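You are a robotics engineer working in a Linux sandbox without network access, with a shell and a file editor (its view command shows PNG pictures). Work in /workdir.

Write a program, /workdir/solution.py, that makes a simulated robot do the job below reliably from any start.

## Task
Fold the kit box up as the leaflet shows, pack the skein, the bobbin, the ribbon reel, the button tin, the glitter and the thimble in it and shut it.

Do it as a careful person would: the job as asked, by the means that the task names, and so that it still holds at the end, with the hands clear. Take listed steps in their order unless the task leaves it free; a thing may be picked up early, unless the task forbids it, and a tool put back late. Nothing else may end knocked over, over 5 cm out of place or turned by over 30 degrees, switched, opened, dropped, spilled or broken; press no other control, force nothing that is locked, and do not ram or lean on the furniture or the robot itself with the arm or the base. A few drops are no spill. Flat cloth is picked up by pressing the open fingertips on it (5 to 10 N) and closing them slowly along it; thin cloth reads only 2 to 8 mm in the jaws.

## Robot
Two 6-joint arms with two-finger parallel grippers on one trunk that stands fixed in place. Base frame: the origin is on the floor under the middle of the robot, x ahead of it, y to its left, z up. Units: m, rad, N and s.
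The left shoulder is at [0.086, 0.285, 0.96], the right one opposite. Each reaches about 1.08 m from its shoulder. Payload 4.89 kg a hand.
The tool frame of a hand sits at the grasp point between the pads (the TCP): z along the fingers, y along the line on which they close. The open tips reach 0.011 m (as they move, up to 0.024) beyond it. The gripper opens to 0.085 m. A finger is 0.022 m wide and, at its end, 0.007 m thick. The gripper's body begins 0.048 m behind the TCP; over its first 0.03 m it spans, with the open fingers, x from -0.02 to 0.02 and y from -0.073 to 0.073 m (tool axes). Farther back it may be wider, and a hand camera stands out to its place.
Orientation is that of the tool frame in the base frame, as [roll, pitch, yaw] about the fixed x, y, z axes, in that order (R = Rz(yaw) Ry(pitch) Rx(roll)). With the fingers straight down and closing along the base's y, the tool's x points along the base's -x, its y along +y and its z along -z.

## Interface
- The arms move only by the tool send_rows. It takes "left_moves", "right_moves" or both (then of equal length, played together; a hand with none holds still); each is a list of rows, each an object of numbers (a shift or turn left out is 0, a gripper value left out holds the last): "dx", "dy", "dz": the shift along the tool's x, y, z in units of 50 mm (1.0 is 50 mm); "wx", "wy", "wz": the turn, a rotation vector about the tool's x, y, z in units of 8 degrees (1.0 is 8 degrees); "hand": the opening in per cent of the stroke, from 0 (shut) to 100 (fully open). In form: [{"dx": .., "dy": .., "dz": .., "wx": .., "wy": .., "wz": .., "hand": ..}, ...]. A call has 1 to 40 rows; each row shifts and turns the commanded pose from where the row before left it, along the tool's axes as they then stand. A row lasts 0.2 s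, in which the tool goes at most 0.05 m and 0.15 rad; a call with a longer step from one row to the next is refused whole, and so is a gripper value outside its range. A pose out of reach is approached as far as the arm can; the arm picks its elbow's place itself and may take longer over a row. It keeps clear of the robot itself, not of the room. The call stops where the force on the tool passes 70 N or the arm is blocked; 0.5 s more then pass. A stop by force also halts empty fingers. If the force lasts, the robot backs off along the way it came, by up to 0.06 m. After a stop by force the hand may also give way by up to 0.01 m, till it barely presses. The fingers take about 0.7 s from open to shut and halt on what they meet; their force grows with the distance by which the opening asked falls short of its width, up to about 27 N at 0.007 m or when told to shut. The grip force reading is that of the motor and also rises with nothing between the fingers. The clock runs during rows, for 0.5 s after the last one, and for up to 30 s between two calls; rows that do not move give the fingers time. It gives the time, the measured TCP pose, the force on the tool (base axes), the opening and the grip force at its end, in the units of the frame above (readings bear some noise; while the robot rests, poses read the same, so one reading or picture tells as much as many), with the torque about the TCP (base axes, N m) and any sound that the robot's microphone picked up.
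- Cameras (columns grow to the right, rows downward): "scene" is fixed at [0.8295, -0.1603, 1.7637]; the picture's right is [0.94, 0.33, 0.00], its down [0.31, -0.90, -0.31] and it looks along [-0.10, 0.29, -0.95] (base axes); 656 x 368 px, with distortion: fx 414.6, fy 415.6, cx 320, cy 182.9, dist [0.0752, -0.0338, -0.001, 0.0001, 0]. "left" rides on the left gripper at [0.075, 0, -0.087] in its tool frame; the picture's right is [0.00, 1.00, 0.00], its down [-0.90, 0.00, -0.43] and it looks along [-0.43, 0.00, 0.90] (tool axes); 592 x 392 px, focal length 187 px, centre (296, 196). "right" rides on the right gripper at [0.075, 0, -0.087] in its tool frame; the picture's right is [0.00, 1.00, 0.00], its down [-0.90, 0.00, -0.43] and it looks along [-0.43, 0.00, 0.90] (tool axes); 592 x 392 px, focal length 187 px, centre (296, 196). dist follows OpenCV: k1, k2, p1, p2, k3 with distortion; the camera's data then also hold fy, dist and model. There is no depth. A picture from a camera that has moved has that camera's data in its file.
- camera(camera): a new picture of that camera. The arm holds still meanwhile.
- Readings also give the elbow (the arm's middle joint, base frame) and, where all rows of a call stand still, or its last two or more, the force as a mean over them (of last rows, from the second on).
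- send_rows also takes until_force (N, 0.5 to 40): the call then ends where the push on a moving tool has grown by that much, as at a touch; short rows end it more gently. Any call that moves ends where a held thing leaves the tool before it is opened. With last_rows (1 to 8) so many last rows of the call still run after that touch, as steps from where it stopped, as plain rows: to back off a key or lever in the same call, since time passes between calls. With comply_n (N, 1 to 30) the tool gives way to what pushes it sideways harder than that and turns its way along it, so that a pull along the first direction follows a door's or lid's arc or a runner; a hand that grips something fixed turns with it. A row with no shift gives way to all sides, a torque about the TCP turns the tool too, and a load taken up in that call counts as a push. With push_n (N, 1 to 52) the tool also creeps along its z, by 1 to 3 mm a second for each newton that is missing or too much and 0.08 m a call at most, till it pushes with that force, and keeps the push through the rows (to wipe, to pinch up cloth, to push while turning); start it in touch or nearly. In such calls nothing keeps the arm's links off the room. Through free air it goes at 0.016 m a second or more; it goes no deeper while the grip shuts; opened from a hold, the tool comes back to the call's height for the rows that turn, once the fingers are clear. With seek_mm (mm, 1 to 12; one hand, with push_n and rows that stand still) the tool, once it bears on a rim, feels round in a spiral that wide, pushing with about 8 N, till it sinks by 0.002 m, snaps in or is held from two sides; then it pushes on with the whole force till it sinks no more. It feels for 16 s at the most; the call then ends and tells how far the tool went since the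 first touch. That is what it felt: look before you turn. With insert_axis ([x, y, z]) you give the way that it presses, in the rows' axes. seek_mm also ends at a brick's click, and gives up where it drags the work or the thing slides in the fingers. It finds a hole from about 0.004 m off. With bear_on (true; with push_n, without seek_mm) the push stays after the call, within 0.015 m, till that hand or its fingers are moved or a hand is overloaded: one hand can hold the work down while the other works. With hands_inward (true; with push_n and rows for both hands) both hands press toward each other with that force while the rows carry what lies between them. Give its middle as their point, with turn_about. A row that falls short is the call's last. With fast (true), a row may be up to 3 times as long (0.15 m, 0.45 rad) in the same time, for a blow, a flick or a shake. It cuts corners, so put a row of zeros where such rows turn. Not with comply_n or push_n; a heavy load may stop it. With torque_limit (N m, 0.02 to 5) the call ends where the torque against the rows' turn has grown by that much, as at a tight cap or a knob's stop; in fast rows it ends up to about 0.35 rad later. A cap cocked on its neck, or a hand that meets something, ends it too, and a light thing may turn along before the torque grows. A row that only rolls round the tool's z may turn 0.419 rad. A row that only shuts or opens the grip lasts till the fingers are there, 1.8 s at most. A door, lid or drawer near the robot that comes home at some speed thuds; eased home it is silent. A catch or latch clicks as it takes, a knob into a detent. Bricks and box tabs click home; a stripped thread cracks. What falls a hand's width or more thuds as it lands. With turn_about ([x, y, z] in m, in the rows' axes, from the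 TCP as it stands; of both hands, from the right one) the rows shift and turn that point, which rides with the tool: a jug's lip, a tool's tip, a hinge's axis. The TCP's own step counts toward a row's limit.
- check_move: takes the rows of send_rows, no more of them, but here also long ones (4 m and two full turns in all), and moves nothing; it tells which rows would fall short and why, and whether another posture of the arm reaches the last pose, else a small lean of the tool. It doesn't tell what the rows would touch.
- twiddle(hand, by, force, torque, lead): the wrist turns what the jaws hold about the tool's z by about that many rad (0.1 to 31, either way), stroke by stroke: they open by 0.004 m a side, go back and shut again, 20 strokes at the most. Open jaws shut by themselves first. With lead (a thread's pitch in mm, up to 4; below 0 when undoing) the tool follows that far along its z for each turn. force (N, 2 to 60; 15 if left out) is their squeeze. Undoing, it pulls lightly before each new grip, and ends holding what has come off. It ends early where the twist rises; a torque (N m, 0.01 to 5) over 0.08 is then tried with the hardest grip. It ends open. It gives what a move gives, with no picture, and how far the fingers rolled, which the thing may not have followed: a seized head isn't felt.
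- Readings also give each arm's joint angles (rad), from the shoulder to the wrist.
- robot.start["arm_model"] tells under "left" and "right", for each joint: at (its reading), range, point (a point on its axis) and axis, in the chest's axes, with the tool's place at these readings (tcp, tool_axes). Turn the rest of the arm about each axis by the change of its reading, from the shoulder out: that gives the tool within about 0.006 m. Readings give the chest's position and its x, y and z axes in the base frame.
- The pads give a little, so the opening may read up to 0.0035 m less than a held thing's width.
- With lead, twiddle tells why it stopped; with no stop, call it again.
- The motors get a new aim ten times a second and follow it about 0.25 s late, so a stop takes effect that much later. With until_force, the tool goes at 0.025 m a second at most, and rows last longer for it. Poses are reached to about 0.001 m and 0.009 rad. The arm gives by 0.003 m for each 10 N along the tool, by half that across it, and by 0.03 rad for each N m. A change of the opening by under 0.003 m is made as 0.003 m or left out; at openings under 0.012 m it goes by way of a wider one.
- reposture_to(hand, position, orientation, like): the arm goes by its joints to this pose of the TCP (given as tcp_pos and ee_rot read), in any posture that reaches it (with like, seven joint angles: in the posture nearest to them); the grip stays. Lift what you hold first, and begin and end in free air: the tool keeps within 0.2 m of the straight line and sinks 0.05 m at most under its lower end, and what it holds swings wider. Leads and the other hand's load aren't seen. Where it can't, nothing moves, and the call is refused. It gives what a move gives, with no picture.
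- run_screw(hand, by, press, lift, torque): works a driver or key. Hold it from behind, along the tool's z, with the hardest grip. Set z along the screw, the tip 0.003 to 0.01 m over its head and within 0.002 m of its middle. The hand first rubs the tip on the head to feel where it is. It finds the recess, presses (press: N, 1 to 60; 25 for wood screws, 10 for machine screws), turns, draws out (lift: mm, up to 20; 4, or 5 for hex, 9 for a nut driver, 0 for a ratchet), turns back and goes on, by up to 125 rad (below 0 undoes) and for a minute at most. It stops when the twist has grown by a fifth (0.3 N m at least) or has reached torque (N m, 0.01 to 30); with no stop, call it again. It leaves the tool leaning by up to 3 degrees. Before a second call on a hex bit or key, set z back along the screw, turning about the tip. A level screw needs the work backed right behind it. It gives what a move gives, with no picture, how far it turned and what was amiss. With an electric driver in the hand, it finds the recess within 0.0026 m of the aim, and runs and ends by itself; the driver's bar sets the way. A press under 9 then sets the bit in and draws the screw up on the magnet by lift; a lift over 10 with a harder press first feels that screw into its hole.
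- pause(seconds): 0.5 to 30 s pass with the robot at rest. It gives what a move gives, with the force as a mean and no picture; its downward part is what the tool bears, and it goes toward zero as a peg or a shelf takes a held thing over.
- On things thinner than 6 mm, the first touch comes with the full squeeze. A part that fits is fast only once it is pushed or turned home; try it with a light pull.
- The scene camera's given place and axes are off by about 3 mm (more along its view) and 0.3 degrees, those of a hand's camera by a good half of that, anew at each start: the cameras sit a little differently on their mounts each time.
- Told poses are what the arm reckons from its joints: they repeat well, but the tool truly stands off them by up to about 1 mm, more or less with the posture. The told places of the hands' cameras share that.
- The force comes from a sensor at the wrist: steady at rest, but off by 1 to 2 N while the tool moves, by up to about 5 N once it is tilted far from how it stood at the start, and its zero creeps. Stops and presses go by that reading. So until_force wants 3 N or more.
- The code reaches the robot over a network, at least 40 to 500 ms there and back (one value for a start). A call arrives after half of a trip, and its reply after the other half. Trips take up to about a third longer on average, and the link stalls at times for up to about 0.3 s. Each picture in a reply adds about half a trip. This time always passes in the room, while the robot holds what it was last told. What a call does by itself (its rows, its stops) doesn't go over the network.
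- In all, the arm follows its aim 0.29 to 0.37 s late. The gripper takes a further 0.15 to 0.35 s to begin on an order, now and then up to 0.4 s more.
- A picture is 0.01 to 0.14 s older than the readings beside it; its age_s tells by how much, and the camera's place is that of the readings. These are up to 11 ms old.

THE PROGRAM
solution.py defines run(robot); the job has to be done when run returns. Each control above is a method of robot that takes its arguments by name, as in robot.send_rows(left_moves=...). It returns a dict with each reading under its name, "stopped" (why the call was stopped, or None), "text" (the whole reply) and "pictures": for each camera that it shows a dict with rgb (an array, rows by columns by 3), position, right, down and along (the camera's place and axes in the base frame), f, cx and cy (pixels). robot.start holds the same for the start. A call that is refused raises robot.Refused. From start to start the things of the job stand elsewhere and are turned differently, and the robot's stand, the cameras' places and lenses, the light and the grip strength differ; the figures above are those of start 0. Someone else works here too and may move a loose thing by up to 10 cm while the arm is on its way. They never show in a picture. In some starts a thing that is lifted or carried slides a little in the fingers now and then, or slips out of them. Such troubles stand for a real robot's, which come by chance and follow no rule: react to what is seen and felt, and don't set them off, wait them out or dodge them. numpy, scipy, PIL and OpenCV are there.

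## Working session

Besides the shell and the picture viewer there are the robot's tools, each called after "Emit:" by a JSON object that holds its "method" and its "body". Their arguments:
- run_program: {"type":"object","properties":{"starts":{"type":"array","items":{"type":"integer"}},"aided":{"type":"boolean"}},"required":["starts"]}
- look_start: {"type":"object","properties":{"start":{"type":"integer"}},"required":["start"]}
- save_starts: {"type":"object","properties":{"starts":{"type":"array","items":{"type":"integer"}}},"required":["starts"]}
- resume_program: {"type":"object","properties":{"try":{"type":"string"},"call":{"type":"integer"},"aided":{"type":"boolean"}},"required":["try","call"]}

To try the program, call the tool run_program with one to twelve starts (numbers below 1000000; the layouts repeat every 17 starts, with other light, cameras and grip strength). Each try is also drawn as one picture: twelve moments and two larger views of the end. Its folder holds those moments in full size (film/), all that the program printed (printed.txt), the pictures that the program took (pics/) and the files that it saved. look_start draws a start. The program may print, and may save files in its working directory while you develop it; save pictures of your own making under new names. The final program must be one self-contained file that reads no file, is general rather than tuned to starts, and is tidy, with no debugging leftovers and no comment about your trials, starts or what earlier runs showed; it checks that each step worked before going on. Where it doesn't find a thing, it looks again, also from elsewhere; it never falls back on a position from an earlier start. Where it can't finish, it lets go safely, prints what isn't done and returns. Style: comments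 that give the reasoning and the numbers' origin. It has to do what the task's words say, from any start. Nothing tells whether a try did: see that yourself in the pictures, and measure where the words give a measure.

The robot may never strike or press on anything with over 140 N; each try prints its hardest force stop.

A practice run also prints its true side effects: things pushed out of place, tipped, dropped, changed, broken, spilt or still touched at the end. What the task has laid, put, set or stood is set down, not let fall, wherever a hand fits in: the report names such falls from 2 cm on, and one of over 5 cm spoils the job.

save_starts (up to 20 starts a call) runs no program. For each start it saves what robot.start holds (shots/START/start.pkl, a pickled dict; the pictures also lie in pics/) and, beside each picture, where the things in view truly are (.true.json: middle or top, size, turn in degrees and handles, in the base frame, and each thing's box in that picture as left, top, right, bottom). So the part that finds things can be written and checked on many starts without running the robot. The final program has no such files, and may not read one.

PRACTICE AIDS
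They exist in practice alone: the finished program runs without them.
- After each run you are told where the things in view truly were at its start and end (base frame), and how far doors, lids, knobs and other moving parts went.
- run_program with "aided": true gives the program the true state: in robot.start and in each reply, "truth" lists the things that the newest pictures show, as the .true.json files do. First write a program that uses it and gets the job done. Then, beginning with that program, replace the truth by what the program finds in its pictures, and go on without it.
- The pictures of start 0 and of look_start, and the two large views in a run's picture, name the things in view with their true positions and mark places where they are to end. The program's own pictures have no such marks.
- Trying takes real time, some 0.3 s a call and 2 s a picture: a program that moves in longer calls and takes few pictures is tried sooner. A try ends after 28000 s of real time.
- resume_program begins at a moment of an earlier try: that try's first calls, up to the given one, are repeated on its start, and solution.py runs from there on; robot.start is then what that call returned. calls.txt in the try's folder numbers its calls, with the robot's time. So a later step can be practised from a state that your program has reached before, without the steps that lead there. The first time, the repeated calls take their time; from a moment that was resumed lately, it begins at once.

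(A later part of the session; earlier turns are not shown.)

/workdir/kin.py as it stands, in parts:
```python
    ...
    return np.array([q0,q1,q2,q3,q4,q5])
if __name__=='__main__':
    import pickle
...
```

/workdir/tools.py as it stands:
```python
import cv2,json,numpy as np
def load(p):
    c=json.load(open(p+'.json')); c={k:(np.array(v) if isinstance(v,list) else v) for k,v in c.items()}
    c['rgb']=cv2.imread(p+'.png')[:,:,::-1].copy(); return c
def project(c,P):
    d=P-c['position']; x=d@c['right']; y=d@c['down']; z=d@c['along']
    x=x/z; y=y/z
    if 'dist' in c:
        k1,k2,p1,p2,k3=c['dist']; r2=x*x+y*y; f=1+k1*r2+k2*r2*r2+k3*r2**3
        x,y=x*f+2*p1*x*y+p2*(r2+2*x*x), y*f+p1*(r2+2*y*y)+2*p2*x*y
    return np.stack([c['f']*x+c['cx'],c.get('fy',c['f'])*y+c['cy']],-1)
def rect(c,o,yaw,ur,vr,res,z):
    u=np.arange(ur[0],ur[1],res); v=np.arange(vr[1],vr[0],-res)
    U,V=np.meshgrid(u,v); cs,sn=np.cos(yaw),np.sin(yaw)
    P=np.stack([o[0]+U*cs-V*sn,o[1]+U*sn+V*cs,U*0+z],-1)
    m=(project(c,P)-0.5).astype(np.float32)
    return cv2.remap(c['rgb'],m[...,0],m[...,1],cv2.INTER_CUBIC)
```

View /workdir/tmp/a.png

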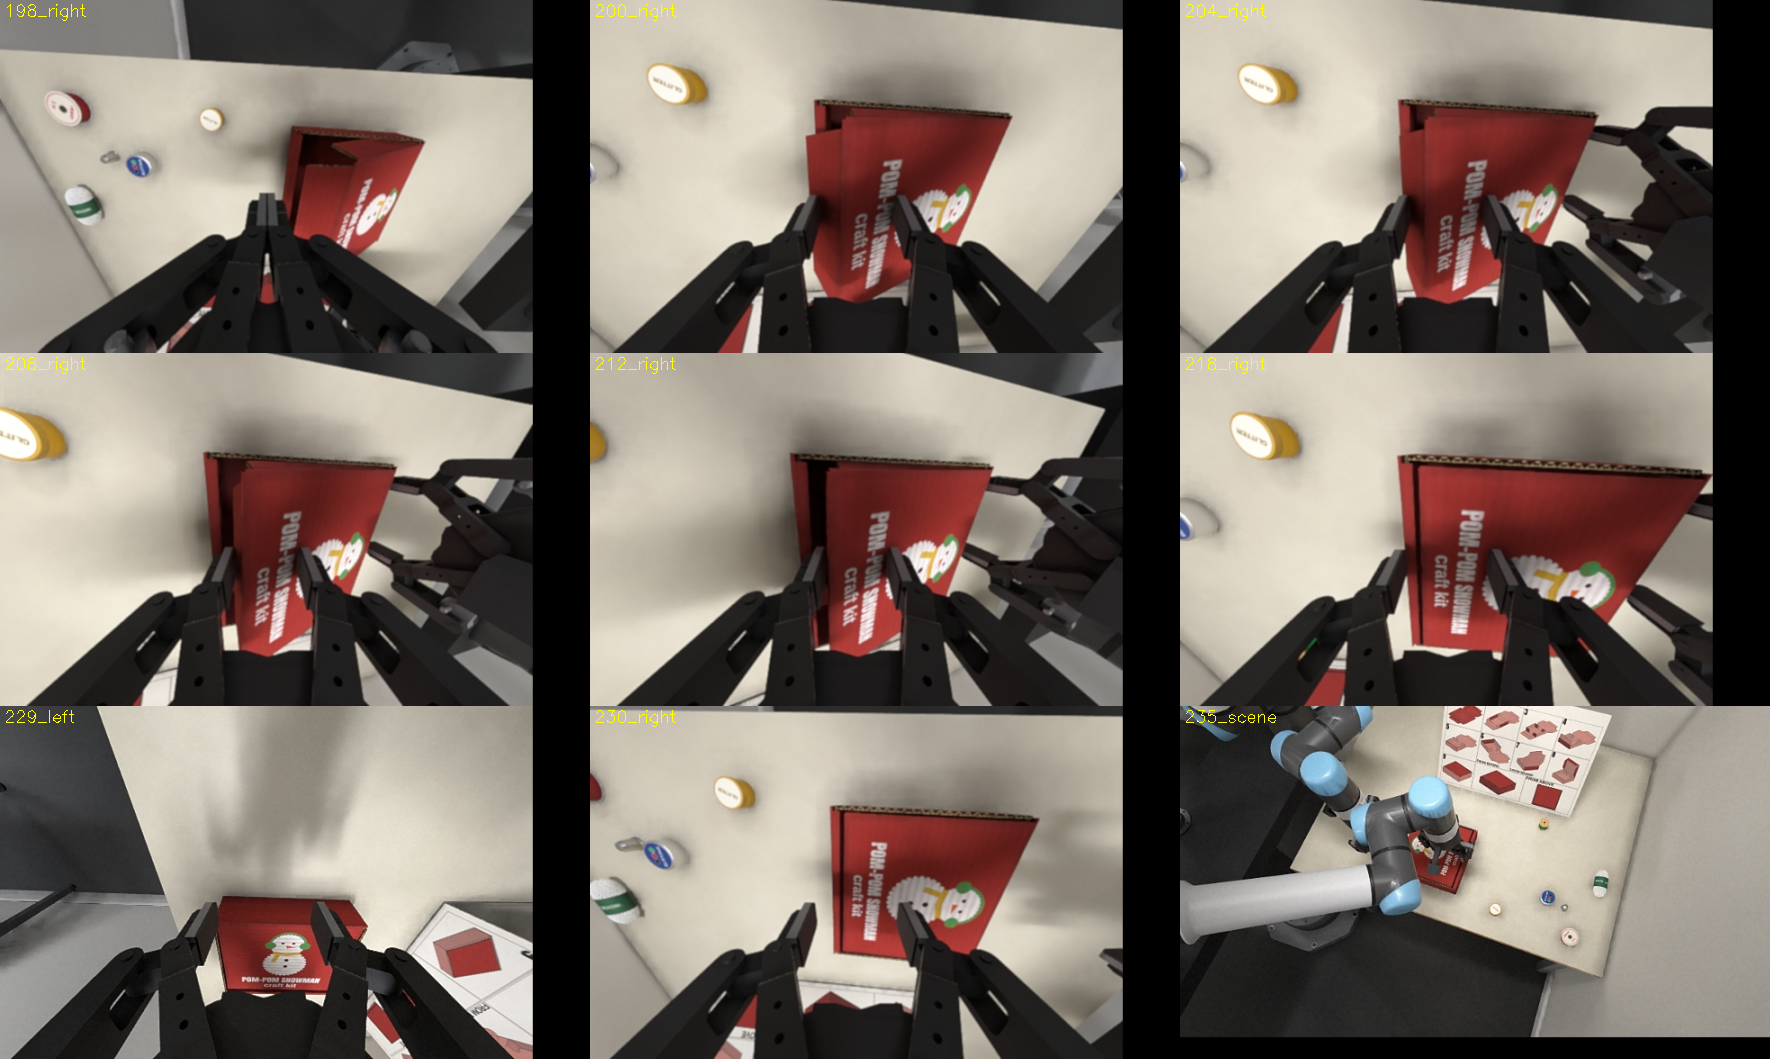

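```bash
cd /workdir && cat > lay.py <<'EOF'
import json,glob,cv2,numpy as np
from tools import *
def truth(i):
    T={}
    for f in glob.glob(f'shots/{i}/pics/*.true.json'):
        for t in json.load(open(f))['things']: T[t['name']]=t
    return T
if __name__=='__main__':
  ims=[]
  for i in range(17):
    c=load(f'shots/{i}/pics/000_scene'); T=truth(i)
    res=0.0036
    im=rect(c,(0,0),0,(-0.05,1.35),(-0.8,0.95),res,0.74)[:,:,::-1].copy()
    px=lambda p:(int((p[0]+0.05)/res),int((0.95-p[1])/res))
    for y in (-.42,.42):
        cv2.circle(im,px((0.06,y)),4,(255,0,0),-1); cv2.circle(im,px((0.06,y)),int(.925/res),(255,0,0),1)
    for n,t in T.items():
        if n=='leaflet':
            r=cv2.boxPoints(((t['centre'][0],t['centre'][1]),(t['size'][0],t['size'][1]),t['yaw'])); cv2.polylines(im,[np.array([px(p) for p in r])],True,(0,200,0),1)
        elif not n.startswith('kit'): cv2.circle(im,px(t['centre']),5,(255,0,255),1)
    cv2.putText(im,str(i),(5,25),0,0.8,(0,255,255),2); ims.append(im)
    b=T['kit box']; l=T.get('leaflet')
    print(i,b['centre'][:2],b['yaw']-90,l and (l['centre'][:2],l['yaw']),len([n for n in T if not n.startswith('kit')]))
  ims.append(ims[0]*0)
  cv2.imwrite('tmp/a.png',np.vstack([np.hstack(ims[i:i+5]) for i in (0,5)]))
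  ims+=[ims[0]*0]*2
  cv2.imwrite('tmp/b.png',np.vstack([np.hstack(ims[i:i+4]) for i in (10,14)]))
EOF
python3 lay.py
```

```text
0 [0.626, 0.231] 13.0 ([0.735, 0.502], 2.0) 7
1 [0.568, 0.358] -4.0 None 6
2 [0.621, 0.357] 9.0 None 6
3 [0.58, 0.221] 13.0 ([0.575, 0.493], 1.0) 7
4 [0.645, 0.358] -4.0 ([0.783, 0.642], 4.0) 7
5 [0.651, -0.152] -37.0 ([0.895, 0.031], -51.0) 7
6 [0.659, 0.279] -11.0 ([0.718, 0.532], -4.0) 7
7 [0.685, -0.117] -31.0 ([0.92, 0.065], -43.0) 7
8 [0.616, 0.268] 1.0 ([0.755, 0.626], 9.0) 7
9 [0.608, 0.242] 1.0 ([0.737, 0.572], 8.0) 7
10 [0.677, -0.132] -11.0 None 6
11 [0.549, 0.365] 11.0 None 6
12 [0.639, 0.273] 7.0 ([0.747, 0.59], 11.0) 7
13 [0.631, -0.159] -78.0 None 6
14 [0.65, 0.323] -5.0 ([0.613, 0.632], -11.0) 7
15 [0.655, 0.314] 7.0 ([0.789, 0.584], 5.0) 7
16 [0.617, 0.22] 27.0 ([0.645, 0.545], -1.0) 7
```

View /workdir/tmp/a.png

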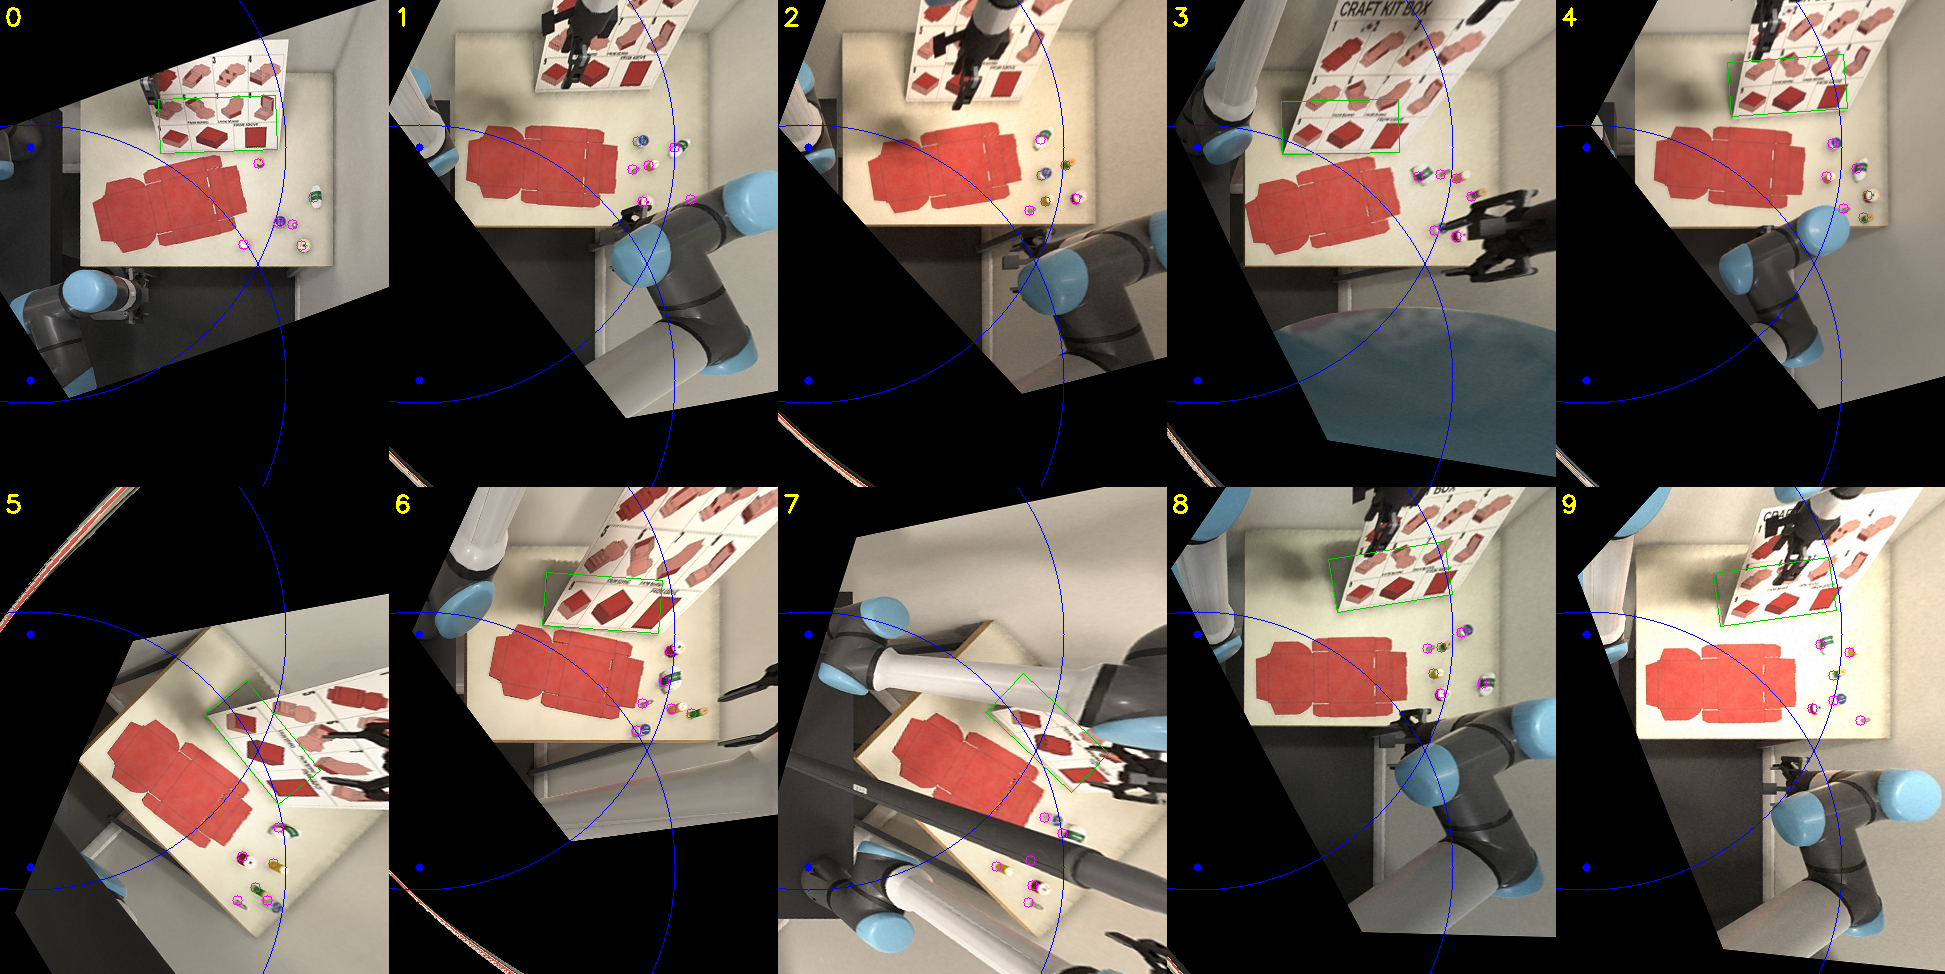

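View /workdir/tmp/b.png

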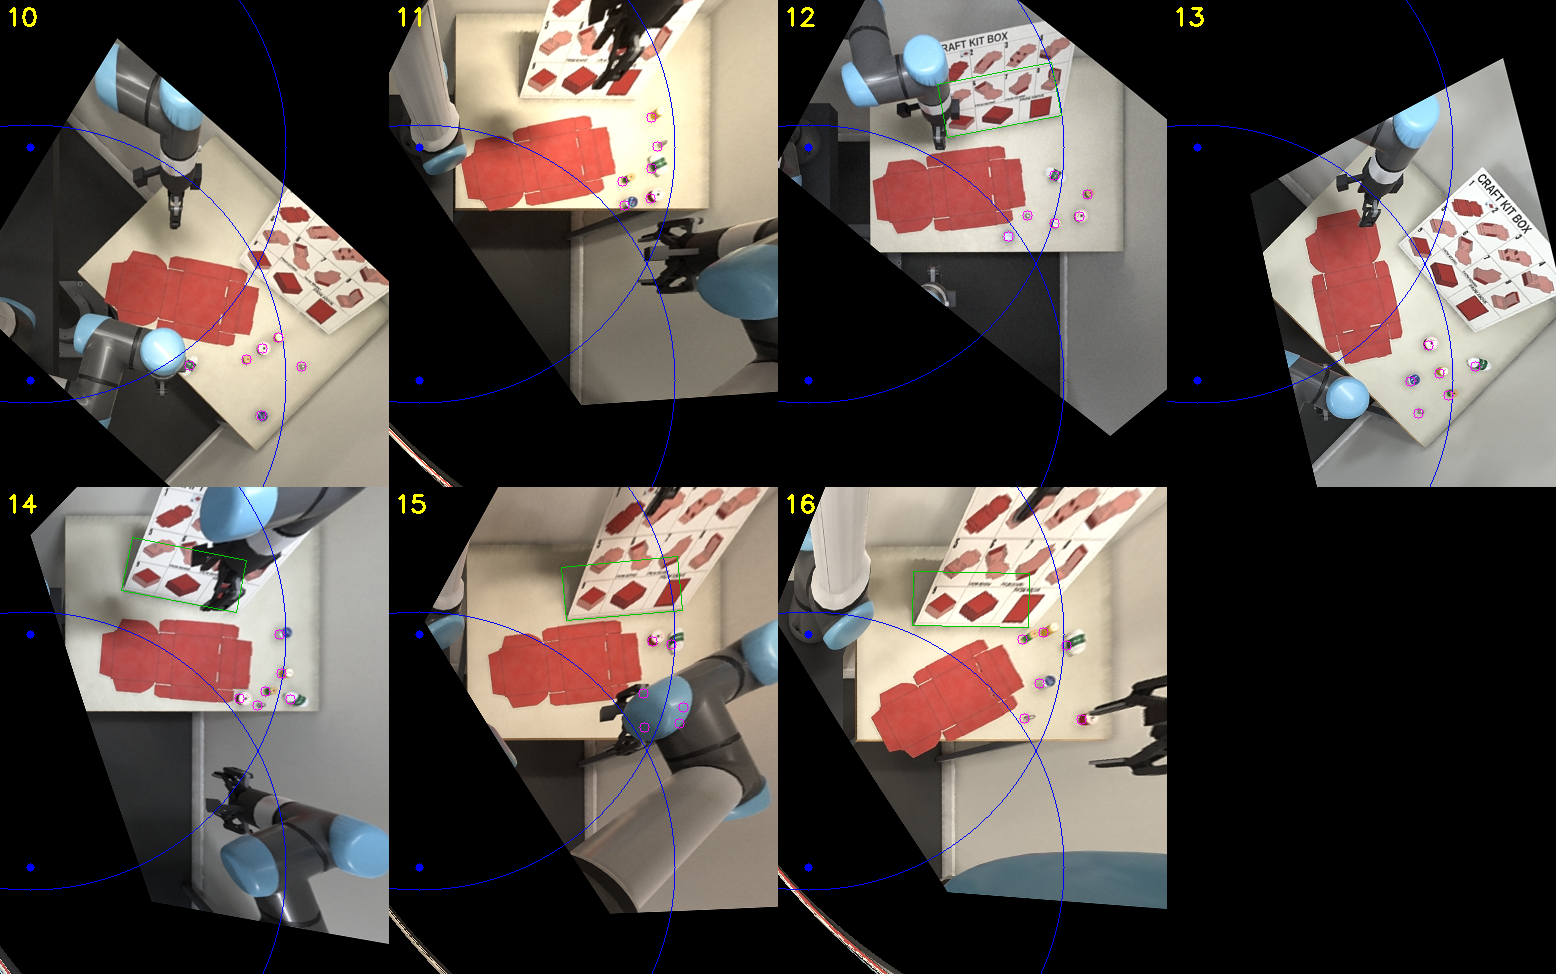

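```bash
cd /workdir && python3 - <<'EOF'
import pickle,numpy as np
np.set_printoptions(suppress=True,precision=4)
d=pickle.load(open('shots/0/start.pkl','rb'))
print(d.keys())
for k,v in d['arm_model']['right'].items(): print(k,np.array(v))
for i in range(17):
    d=pickle.load(open(f'shots/{i}/start.pkl','rb'))
    print(i,d['left_tcp_pos'],np.round(d['left_ee_rot'],2),d['right_tcp_pos'],np.round(d['right_ee_rot'],2),d['chest position'],{k:(p['rgb'].shape[:2],round(p['f']),'dist' in p) for k,p in d['pictures'].items()})
print({k:v for k,v in d['pictures']['left'].items() if k!='rgb'})
print({k:v for k,v in d['pictures']['scene'].items() if k!='rgb'})
EOF
ls runs/030_start0/pics | tail -5; cat runs/030_start0/pics/235_scene.json
```

```text
dict_keys(['stopped', 'text', 'time_s', 'left_tcp_pos', 'left_ee_rot', 'left_ft_force', 'left_ft_torque', 'left_width', 'left_grip_force', 'left_joint angles', 'left_elbow', 'right_tcp_pos', 'right_ee_rot', 'right_ft_force', 'right_ft_torque', 'right_width', 'right_grip_force', 'right_joint angles', 'right_elbow', 'chest position', 'chest axes', 'pictures', 'arm_model'])
at [0.3033 0.2162 0.     1.7616 1.9773 1.5704 0.3037]
range [[-2.9671  2.9671]
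 [-1.6581  1.9548]
 [ 0.      0.    ]
 [ 0.0349  2.8623]
 [-1.1519  4.7648]
 [-2.9671  2.9671]
 [-3.0543  3.0543]]
point [[ 0.06   -0.42    0.    ]
 [ 0.0188 -0.2883  0.    ]
 [ 0.0188 -0.2883  0.    ]
 [ 0.1449 -0.3861  0.4151]
 [ 0.4885 -0.2785  0.2599]
 [ 0.4506 -0.1573  0.2599]
 [ 0.5459 -0.1274  0.1599]]
axis [[ 0.      0.      1.    ]
 [-0.2988  0.9543  0.    ]
 [ 0.      0.      0.    ]
 [-0.2988  0.9543  0.    ]
 [ 0.2988 -0.9543  0.    ]
 [-0.9543 -0.2988  0.0005]
 [-0.0005  0.0001 -1.    ]]
slides [False False False False False False False]
tcp [ 0.5459 -0.1274  0.0179]
tool_axes [[-1.      0.0003  0.0005]
 [ 0.0003  1.      0.0001]
 [-0.0005  0.0001 -1.    ]]
0 [0.612, 0.3918, 1.0643] [-3.14  0.   -3.14] [0.5458, -0.1273, 0.9777] [-3.14  0.    3.14] [0.0, 0.0001, 0.96] {'scene': ((368, 656), 415, True), 'right': ((392, 592), 187, False), 'left': ((392, 592), 187, False)}
1 [0.459, 0.4594, 1.0293] [-3.14 -0.    3.14] [0.5602, 0.0009, 1.0671] [-3.14  0.   -3.14] [-0.0001, -0.0, 0.9598] {'scene': ((368, 656), 388, True), 'right': ((392, 592), 187, False), 'left': ((392, 592), 187, False)}
2 [0.4784, 0.4048, 1.0022] [-3.14  0.   -3.14] [0.5971, -0.0575, 1.0426] [ 3.14  0.   -3.14] [0.0001, -0.0001, 0.96] {'scene': ((368, 656), 388, True), 'right': ((392, 592), 187, False), 'left': ((392, 592), 187, False)}
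3 [0.592, 0.4631, 1.0626] [ 3.14  0.   -3.14] [0.5591, -0.04, 1.0485] [ 3.14  0.   -3.14] [0.0001, -0.0, 0.9599] {'scene': ((368, 656), 336, True), 'right': ((392, 592), 187, False), 'left': ((392, 592), 187, False)}
4 [0.539, 0.4883, 1.074] [ 3.14  0.   -3.14] [0.56, -0.0266, 0.9945] [ 3.14  0.   -3.14] [0.0001, -0.0001, 0.96] {'scene': ((368, 656), 436, True), 'right': ((392, 592), 187, False), 'left': ((392, 592), 187, False)}
5 [0.6498, 0.0152, 0.9853] [-3.14  0.   -3.14] [0.529, -0.5167, 1.0349] [-3.14  0.   -3.14] [0.0001, 0.0001, 0.9597] {'scene': ((368, 656), 378, True), 'right': ((392, 592), 187, False), 'left': ((392, 592), 187, False)}
6 [0.5751, 0.4275, 1.0448] [-3.14  0.   -3.14] [0.626, -0.035, 1.0124] [ 3.14  0.   -3.14] [0.0001, 0.0, 0.9601] {'scene': ((368, 656), 494, True), 'right': ((392, 592), 187, False), 'left': ((392, 592), 187, False)}
7 [0.6465, 0.0155, 0.988] [3.14 0.   3.14] [0.5362, -0.4174, 1.0812] [-3.14  0.   -3.14] [-0.0, 0.0, 0.9599] {'scene': ((368, 656), 494, True), 'right': ((392, 592), 187, False), 'left': ((392, 592), 187, False)}
8 [0.5229, 0.5297, 1.0097] [ 3.14 -0.   -3.14] [0.5608, -0.0019, 1.0487] [ 3.14  0.   -3.14] [-0.0, 0.0001, 0.9599] {'scene': ((368, 656), 348, True), 'right': ((392, 592), 187, False), 'left': ((392, 592), 187, False)}
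9 [0.5659, 0.4602, 1.0016] [ 3.14 -0.   -3.14] [0.5484, -0.1169, 1.0207] [ 3.14  0.   -3.14] [-0.0001, 0.0001, 0.96] {'scene': ((368, 656), 373, True), 'right': ((392, 592), 187, False), 'left': ((392, 592), 187, False)}
10 [0.5603, 0.0011, 1.0544] [-3.14  0.   -3.14] [0.5295, -0.4108, 1.0333] [ 3.14  0.   -3.14] [-0.0, -0.0001, 0.96] {'scene': ((368, 656), 390, True), 'right': ((392, 592), 187, False), 'left': ((392, 592), 187, False)}
11 [0.4582, 0.4133, 1.0445] [ 3.14  0.   -3.14] [0.5598, -0.0323, 1.0524] [-3.14  0.    3.14] [-0.0001, -0.0, 0.96] {'scene': ((368, 656), 367, True), 'right': ((392, 592), 187, False), 'left': ((392, 592), 187, False)}
12 [0.565, 0.3792, 0.9974] [3.14 0.   3.14] [0.5567, -0.0666, 1.0399] [ 3.14 -0.   -3.14] [0.0002, 0.0, 0.9599] {'scene': ((368, 656), 403, True), 'right': ((392, 592), 187, False), 'left': ((392, 592), 187, False)}
13 [0.5584, 0.0462, 1.0196] [3.14 0.   3.14] [0.4393, -0.4475, 1.0049] [-3.14 -0.    3.14] [0.0002, 0.0001, 0.9601] {'scene': ((368, 656), 494, True), 'right': ((392, 592), 187, False), 'left': ((392, 592), 187, False)}
14 [0.4756, 0.4054, 1.0593] [-3.14  0.   -3.14] [0.5541, -0.0839, 0.9863] [-3.14  0.   -3.14] [0.0001, 0.0, 0.9602] {'scene': ((368, 656), 360, True), 'right': ((392, 592), 187, False), 'left': ((392, 592), 187, False)}
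15 [0.6169, 0.5207, 1.0317] [-3.14  0.   -3.14] [0.5597, -0.0172, 0.9794] [ 3.14  0.   -3.14] [-0.0001, 0.0001, 0.96] {'scene': ((368, 656), 408, True), 'right': ((392, 592), 187, False), 'left': ((392, 592), 187, False)}
16 [0.4432, 0.4375, 1.044] [-3.14  0.    3.14] [0.5584, -0.047, 1.0647] [-3.14  0.   -3.14] [-0.0, 0.0, 0.96] {'scene': ((368, 656), 335, True), 'right': ((392, 592), 187, False), 'left': ((392, 592), 187, False)}
{'position': array([0.3684, 0.4376, 1.1308]), 'right': array([-0.0014,  1.    ,  0.002 ]), 'down': array([0.9024, 0.0003, 0.4309]), 'along': array([ 0.4309,  0.0024, -0.9024]), 'f': 187.2, 'cx': 296.0, 'cy': 196.0, 'age_s': 0.045}
{'position': array([ 0.0034, -0.1473,  1.3907]), 'right': array([ 0.5358, -0.8443,  0.    ]), 'down': array([-0.5319, -0.3375, -0.7767]), 'along': array([ 0.6558,  0.4161, -0.6299]), 'f': 335.3, 'cx': 320.0, 'cy': 182.9, 'fy': 336.1, 'dist': array([ 0.0752, -0.0338, -0.001 ,  0.0001,  0.    ]), 'model': 'radial', 'age_s': 0.047}
233_right.png
234_left.json
234_left.png
235_scene.json
235_scene.png
{"position": [0.8295, -0.1603, 1.7637], "right": [0.9439, 0.3303, 0.0], "down": [0.314, -0.8974, -0.31], "along": [-0.1024, 0.2926, -0.9508], "f": 414.6, "cx": 320.0, "cy": 182.9, "fy": 415.6, "dist": [0.0752, -0.0338, -0.001, 0.0001, 0], "model": "radial", "age_s": 0.096}
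```

```bash
cd /workdir; ls; wc -l lib0.py kin.py tools.py lay.py mont.py mk.py; cat kin.py tools.py lay.py mont.py mk.py p.sh
```

```text
e.py
kin.py
lay.py
lib0.py
mk.py
mont.py
p.sh
pics
runs
shots
solution.py
start0
tmp
tools.py
  504 lib0.py
   34 kin.py
   17 tools.py
   27 lay.py
   16 mont.py
    8 mk.py
  606 total
import numpy as np, math
from scipy.spatial.transform import Rotation as Rot
def ik(side,p,R):
    """p mm base frame. returns q(6), points"""
    m=np.array([1,-1. if side=='left' else 1,1])
    p=p*m; z=R[:,2]*m; x=R[:,0]*m
    base=np.array([60,-420,960.])
    W=p-242*z-base
    rho=math.hypot(W[0],W[1])
    if rho<140: return None
    q0=math.atan2(W[1],W[0])-math.asin(134/rho)
    er=np.array([math.cos(q0),math.sin(q0),0]); el=np.array([-er[1],er[0],0])
    d=np.cross(z,el); s=np.linalg.norm(d); d/=s
    w=W-100*d; r,h=w@er,w[2]; D=math.hypot(r,h)
    c=(D*D-425**2-392**2)/(2*425*392)
    if abs(c)>1: return None
    q2=math.acos(c); q1=math.atan2(r,h)-math.atan2(392*math.sin(q2),425+392*math.cos(q2))
    q3=q1+q2+math.atan2(d[2],d@er)
    q4=math.atan2(s,z@el)
    q5=math.atan2(np.cross(-d,x)@z,-d@x)
    return np.array([q0,q1,q2,q3,q4,q5])
if __name__=='__main__':
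    import pickle
    for i in (0,5,13):
        d=pickle.load(open(f'shots/{i}/start.pkl','rb'))
        for h in ('left','right'):
            print(np.round(ik(h,np.array(d[h+'_tcp_pos'])*1000,Rot.from_euler('xyz',d[h+'_ee_rot']).as_matrix()),3),d[h+'_joint angles'])
    # check against the product of exponentials for a random posture
    for h in ('left','right'):
        M=d['arm_model'][h]; q=np.array([0.3,0.5,0,1.2,2.1,1.1,-0.8]); p=np.array(M['tcp']); R=np.array(M['tool_axes']).T
        for j in range(6,-1,-1):
            if j==2: continue
            Q=Rot.from_rotvec(np.array(M['axis'][j])*(q[j]-M['at'][j])).as_matrix(); c=np.array(M['point'][j]); p=c+Q@(p-c); R=Q@R
        print(np.round(ik(h,(p+[0,0,0.96])*1000,R),3),q)
import cv2,json,numpy as np
def load(p):
    c=json.load(open(p+'.json')); c={k:(np.array(v) if isinstance(v,list) else v) for k,v in c.items()}
    c['rgb']=cv2.imread(p+'.png')[:,:,::-1].copy(); return c
def project(c,P):
    d=P-c['position']; x=d@c['right']; y=d@c['down']; z=d@c['along']
    x=x/z; y=y/z
    if 'dist' in c:
        k1,k2,p1,p2,k3=c['dist']; r2=x*x+y*y; f=1+k1*r2+k2*r2*r2+k3*r2**3
        x,y=x*f+2*p1*x*y+p2*(r2+2*x*x), y*f+p1*(r2+2*y*y)+2*p2*x*y
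    return np.stack([c['f']*x+c['cx'],c.get('fy',c['f'])*y+c['cy']],-1)
def rect(c,o,yaw,ur,vr,res,z):
    u=np.arange(ur[0],ur[1],res); v=np.arange(vr[1],vr[0],-res)
    U,V=np.meshgrid(u,v); cs,sn=np.cos(yaw),np.sin(yaw)
    P=np.stack([o[0]+U*cs-V*sn,o[1]+U*sn+V*cs,U*0+z],-1)
    m=(project(c,P)-0.5).astype(np.float32)
    return cv2.remap(c['rgb'],m[...,0],m[...,1],cv2.INTER_CUBIC)
import json,glob,cv2,numpy as np
from tools import *
def truth(i):
    T={}
    for f in glob.glob(f'shots/{i}/pics/*.true.json'):
        for t in json.load(open(f))['things']: T[t['name']]=t
    return T
if __name__=='__main__':
  ims=[]
  for i in range(17):
    c=load(f'shots/{i}/pics/000_scene'); T=truth(i)
    res=0.0036
    im=rect(c,(0,0),0,(-0.05,1.35),(-0.8,0.95),res,0.74)[:,:,::-1].copy()
    px=lambda p:(int((p[0]+0.05)/res),int((0.95-p[1])/res))
    for y in (-.42,.42):
        cv2.circle(im,px((0.06,y)),4,(255,0,0),-1); cv2.circle(im,px((0.06,y)),int(.925/res),(255,0,0),1)
    for n,t in T.items():
        if n=='leaflet':
            r=cv2.boxPoints(((t['centre'][0],t['centre'][1]),(t['size'][0],t['size'][1]),t['yaw'])); cv2.polylines(im,[np.array([px(p) for p in r])],True,(0,200,0),1)
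        elif not n.startswith('kit'): cv2.circle(im,px(t['centre']),5,(255,0,255),1)
    cv2.putText(im,str(i),(5,25),0,0.8,(0,255,255),2); ims.append(im)
    b=T['kit box']; l=T.get('leaflet')
    print(i,b['centre'][:2],b['yaw']-90,l and (l['centre'][:2],l['yaw']),len([n for n in T if not n.startswith('kit')]))
  ims.append(ims[0]*0)
  cv2.imwrite('tmp/a.png',np.vstack([np.hstack(ims[i:i+5]) for i in (0,5)]))
  ims+=[ims[0]*0]*2
  cv2.imwrite('tmp/b.png',np.vstack([np.hstack(ims[i:i+4]) for i in (10,14)]))
import sys,glob,cv2,numpy as np
# mont.py run cols scale names...
run=glob.glob(f'/workdir/runs/{sys.argv[1]}*')[0]; cols=int(sys.argv[2]); sc=float(sys.argv[3])
fs=sorted(glob.glob(run+'/pics/*.png'))
fs=[f for f in fs if '/000_' not in f]
sel=sys.argv[4:]
if sel and sel[0].startswith('last'): fs=fs[-int(sel[0][4:]):]
elif sel and ':' in sel[0]: a,b=sel[0].split(':'); fs=fs[int(a or 0):(int(b) if b else None)]
elif sel: fs=[fs[int(i)] for i in sel]
ims=[]
for f in fs:
    im=cv2.imread(f); c=np.zeros((392,656 if any('scene' in g for g in fs) else 592,3),np.uint8); c[:im.shape[0],:im.shape[1]]=im
    c=cv2.resize(c,None,fx=sc,fy=sc,interpolation=cv2.INTER_CUBIC if sc>1 else cv2.INTER_AREA)
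    cv2.putText(c,f.split('/')[-1][:-4],(4,16),0,0.55,(0,255,255),1); ims.append(c)
while len(ims)%cols: ims.append(ims[0]*0)
cv2.imwrite('/workdir/tmp/a.png',np.vstack([np.hstack(ims[i:i+cols]) for i in range(0,len(ims),cols)]))
import sys,glob
# mk.py exp.py [run call]
s=open('/workdir/lib0.py').read()
if len(sys.argv)>2:
    d=glob.glob(f'/workdir/runs/{sys.argv[2]}*')[0]
    st=[eval(l) for l in open(d+'/state.txt')]
    s+='STATE='+repr([x for x in st if x['n']==int(sys.argv[3])][-1])+'\n'
open('/workdir/solution.py','w').write(s+open(sys.argv[1]).read())
cd /workdir; d=$(ls -dt runs/* | head -1); echo $d; cut -c1-${W:-220} $d/printed.txt | tail -${1:-200}; date +%T
```

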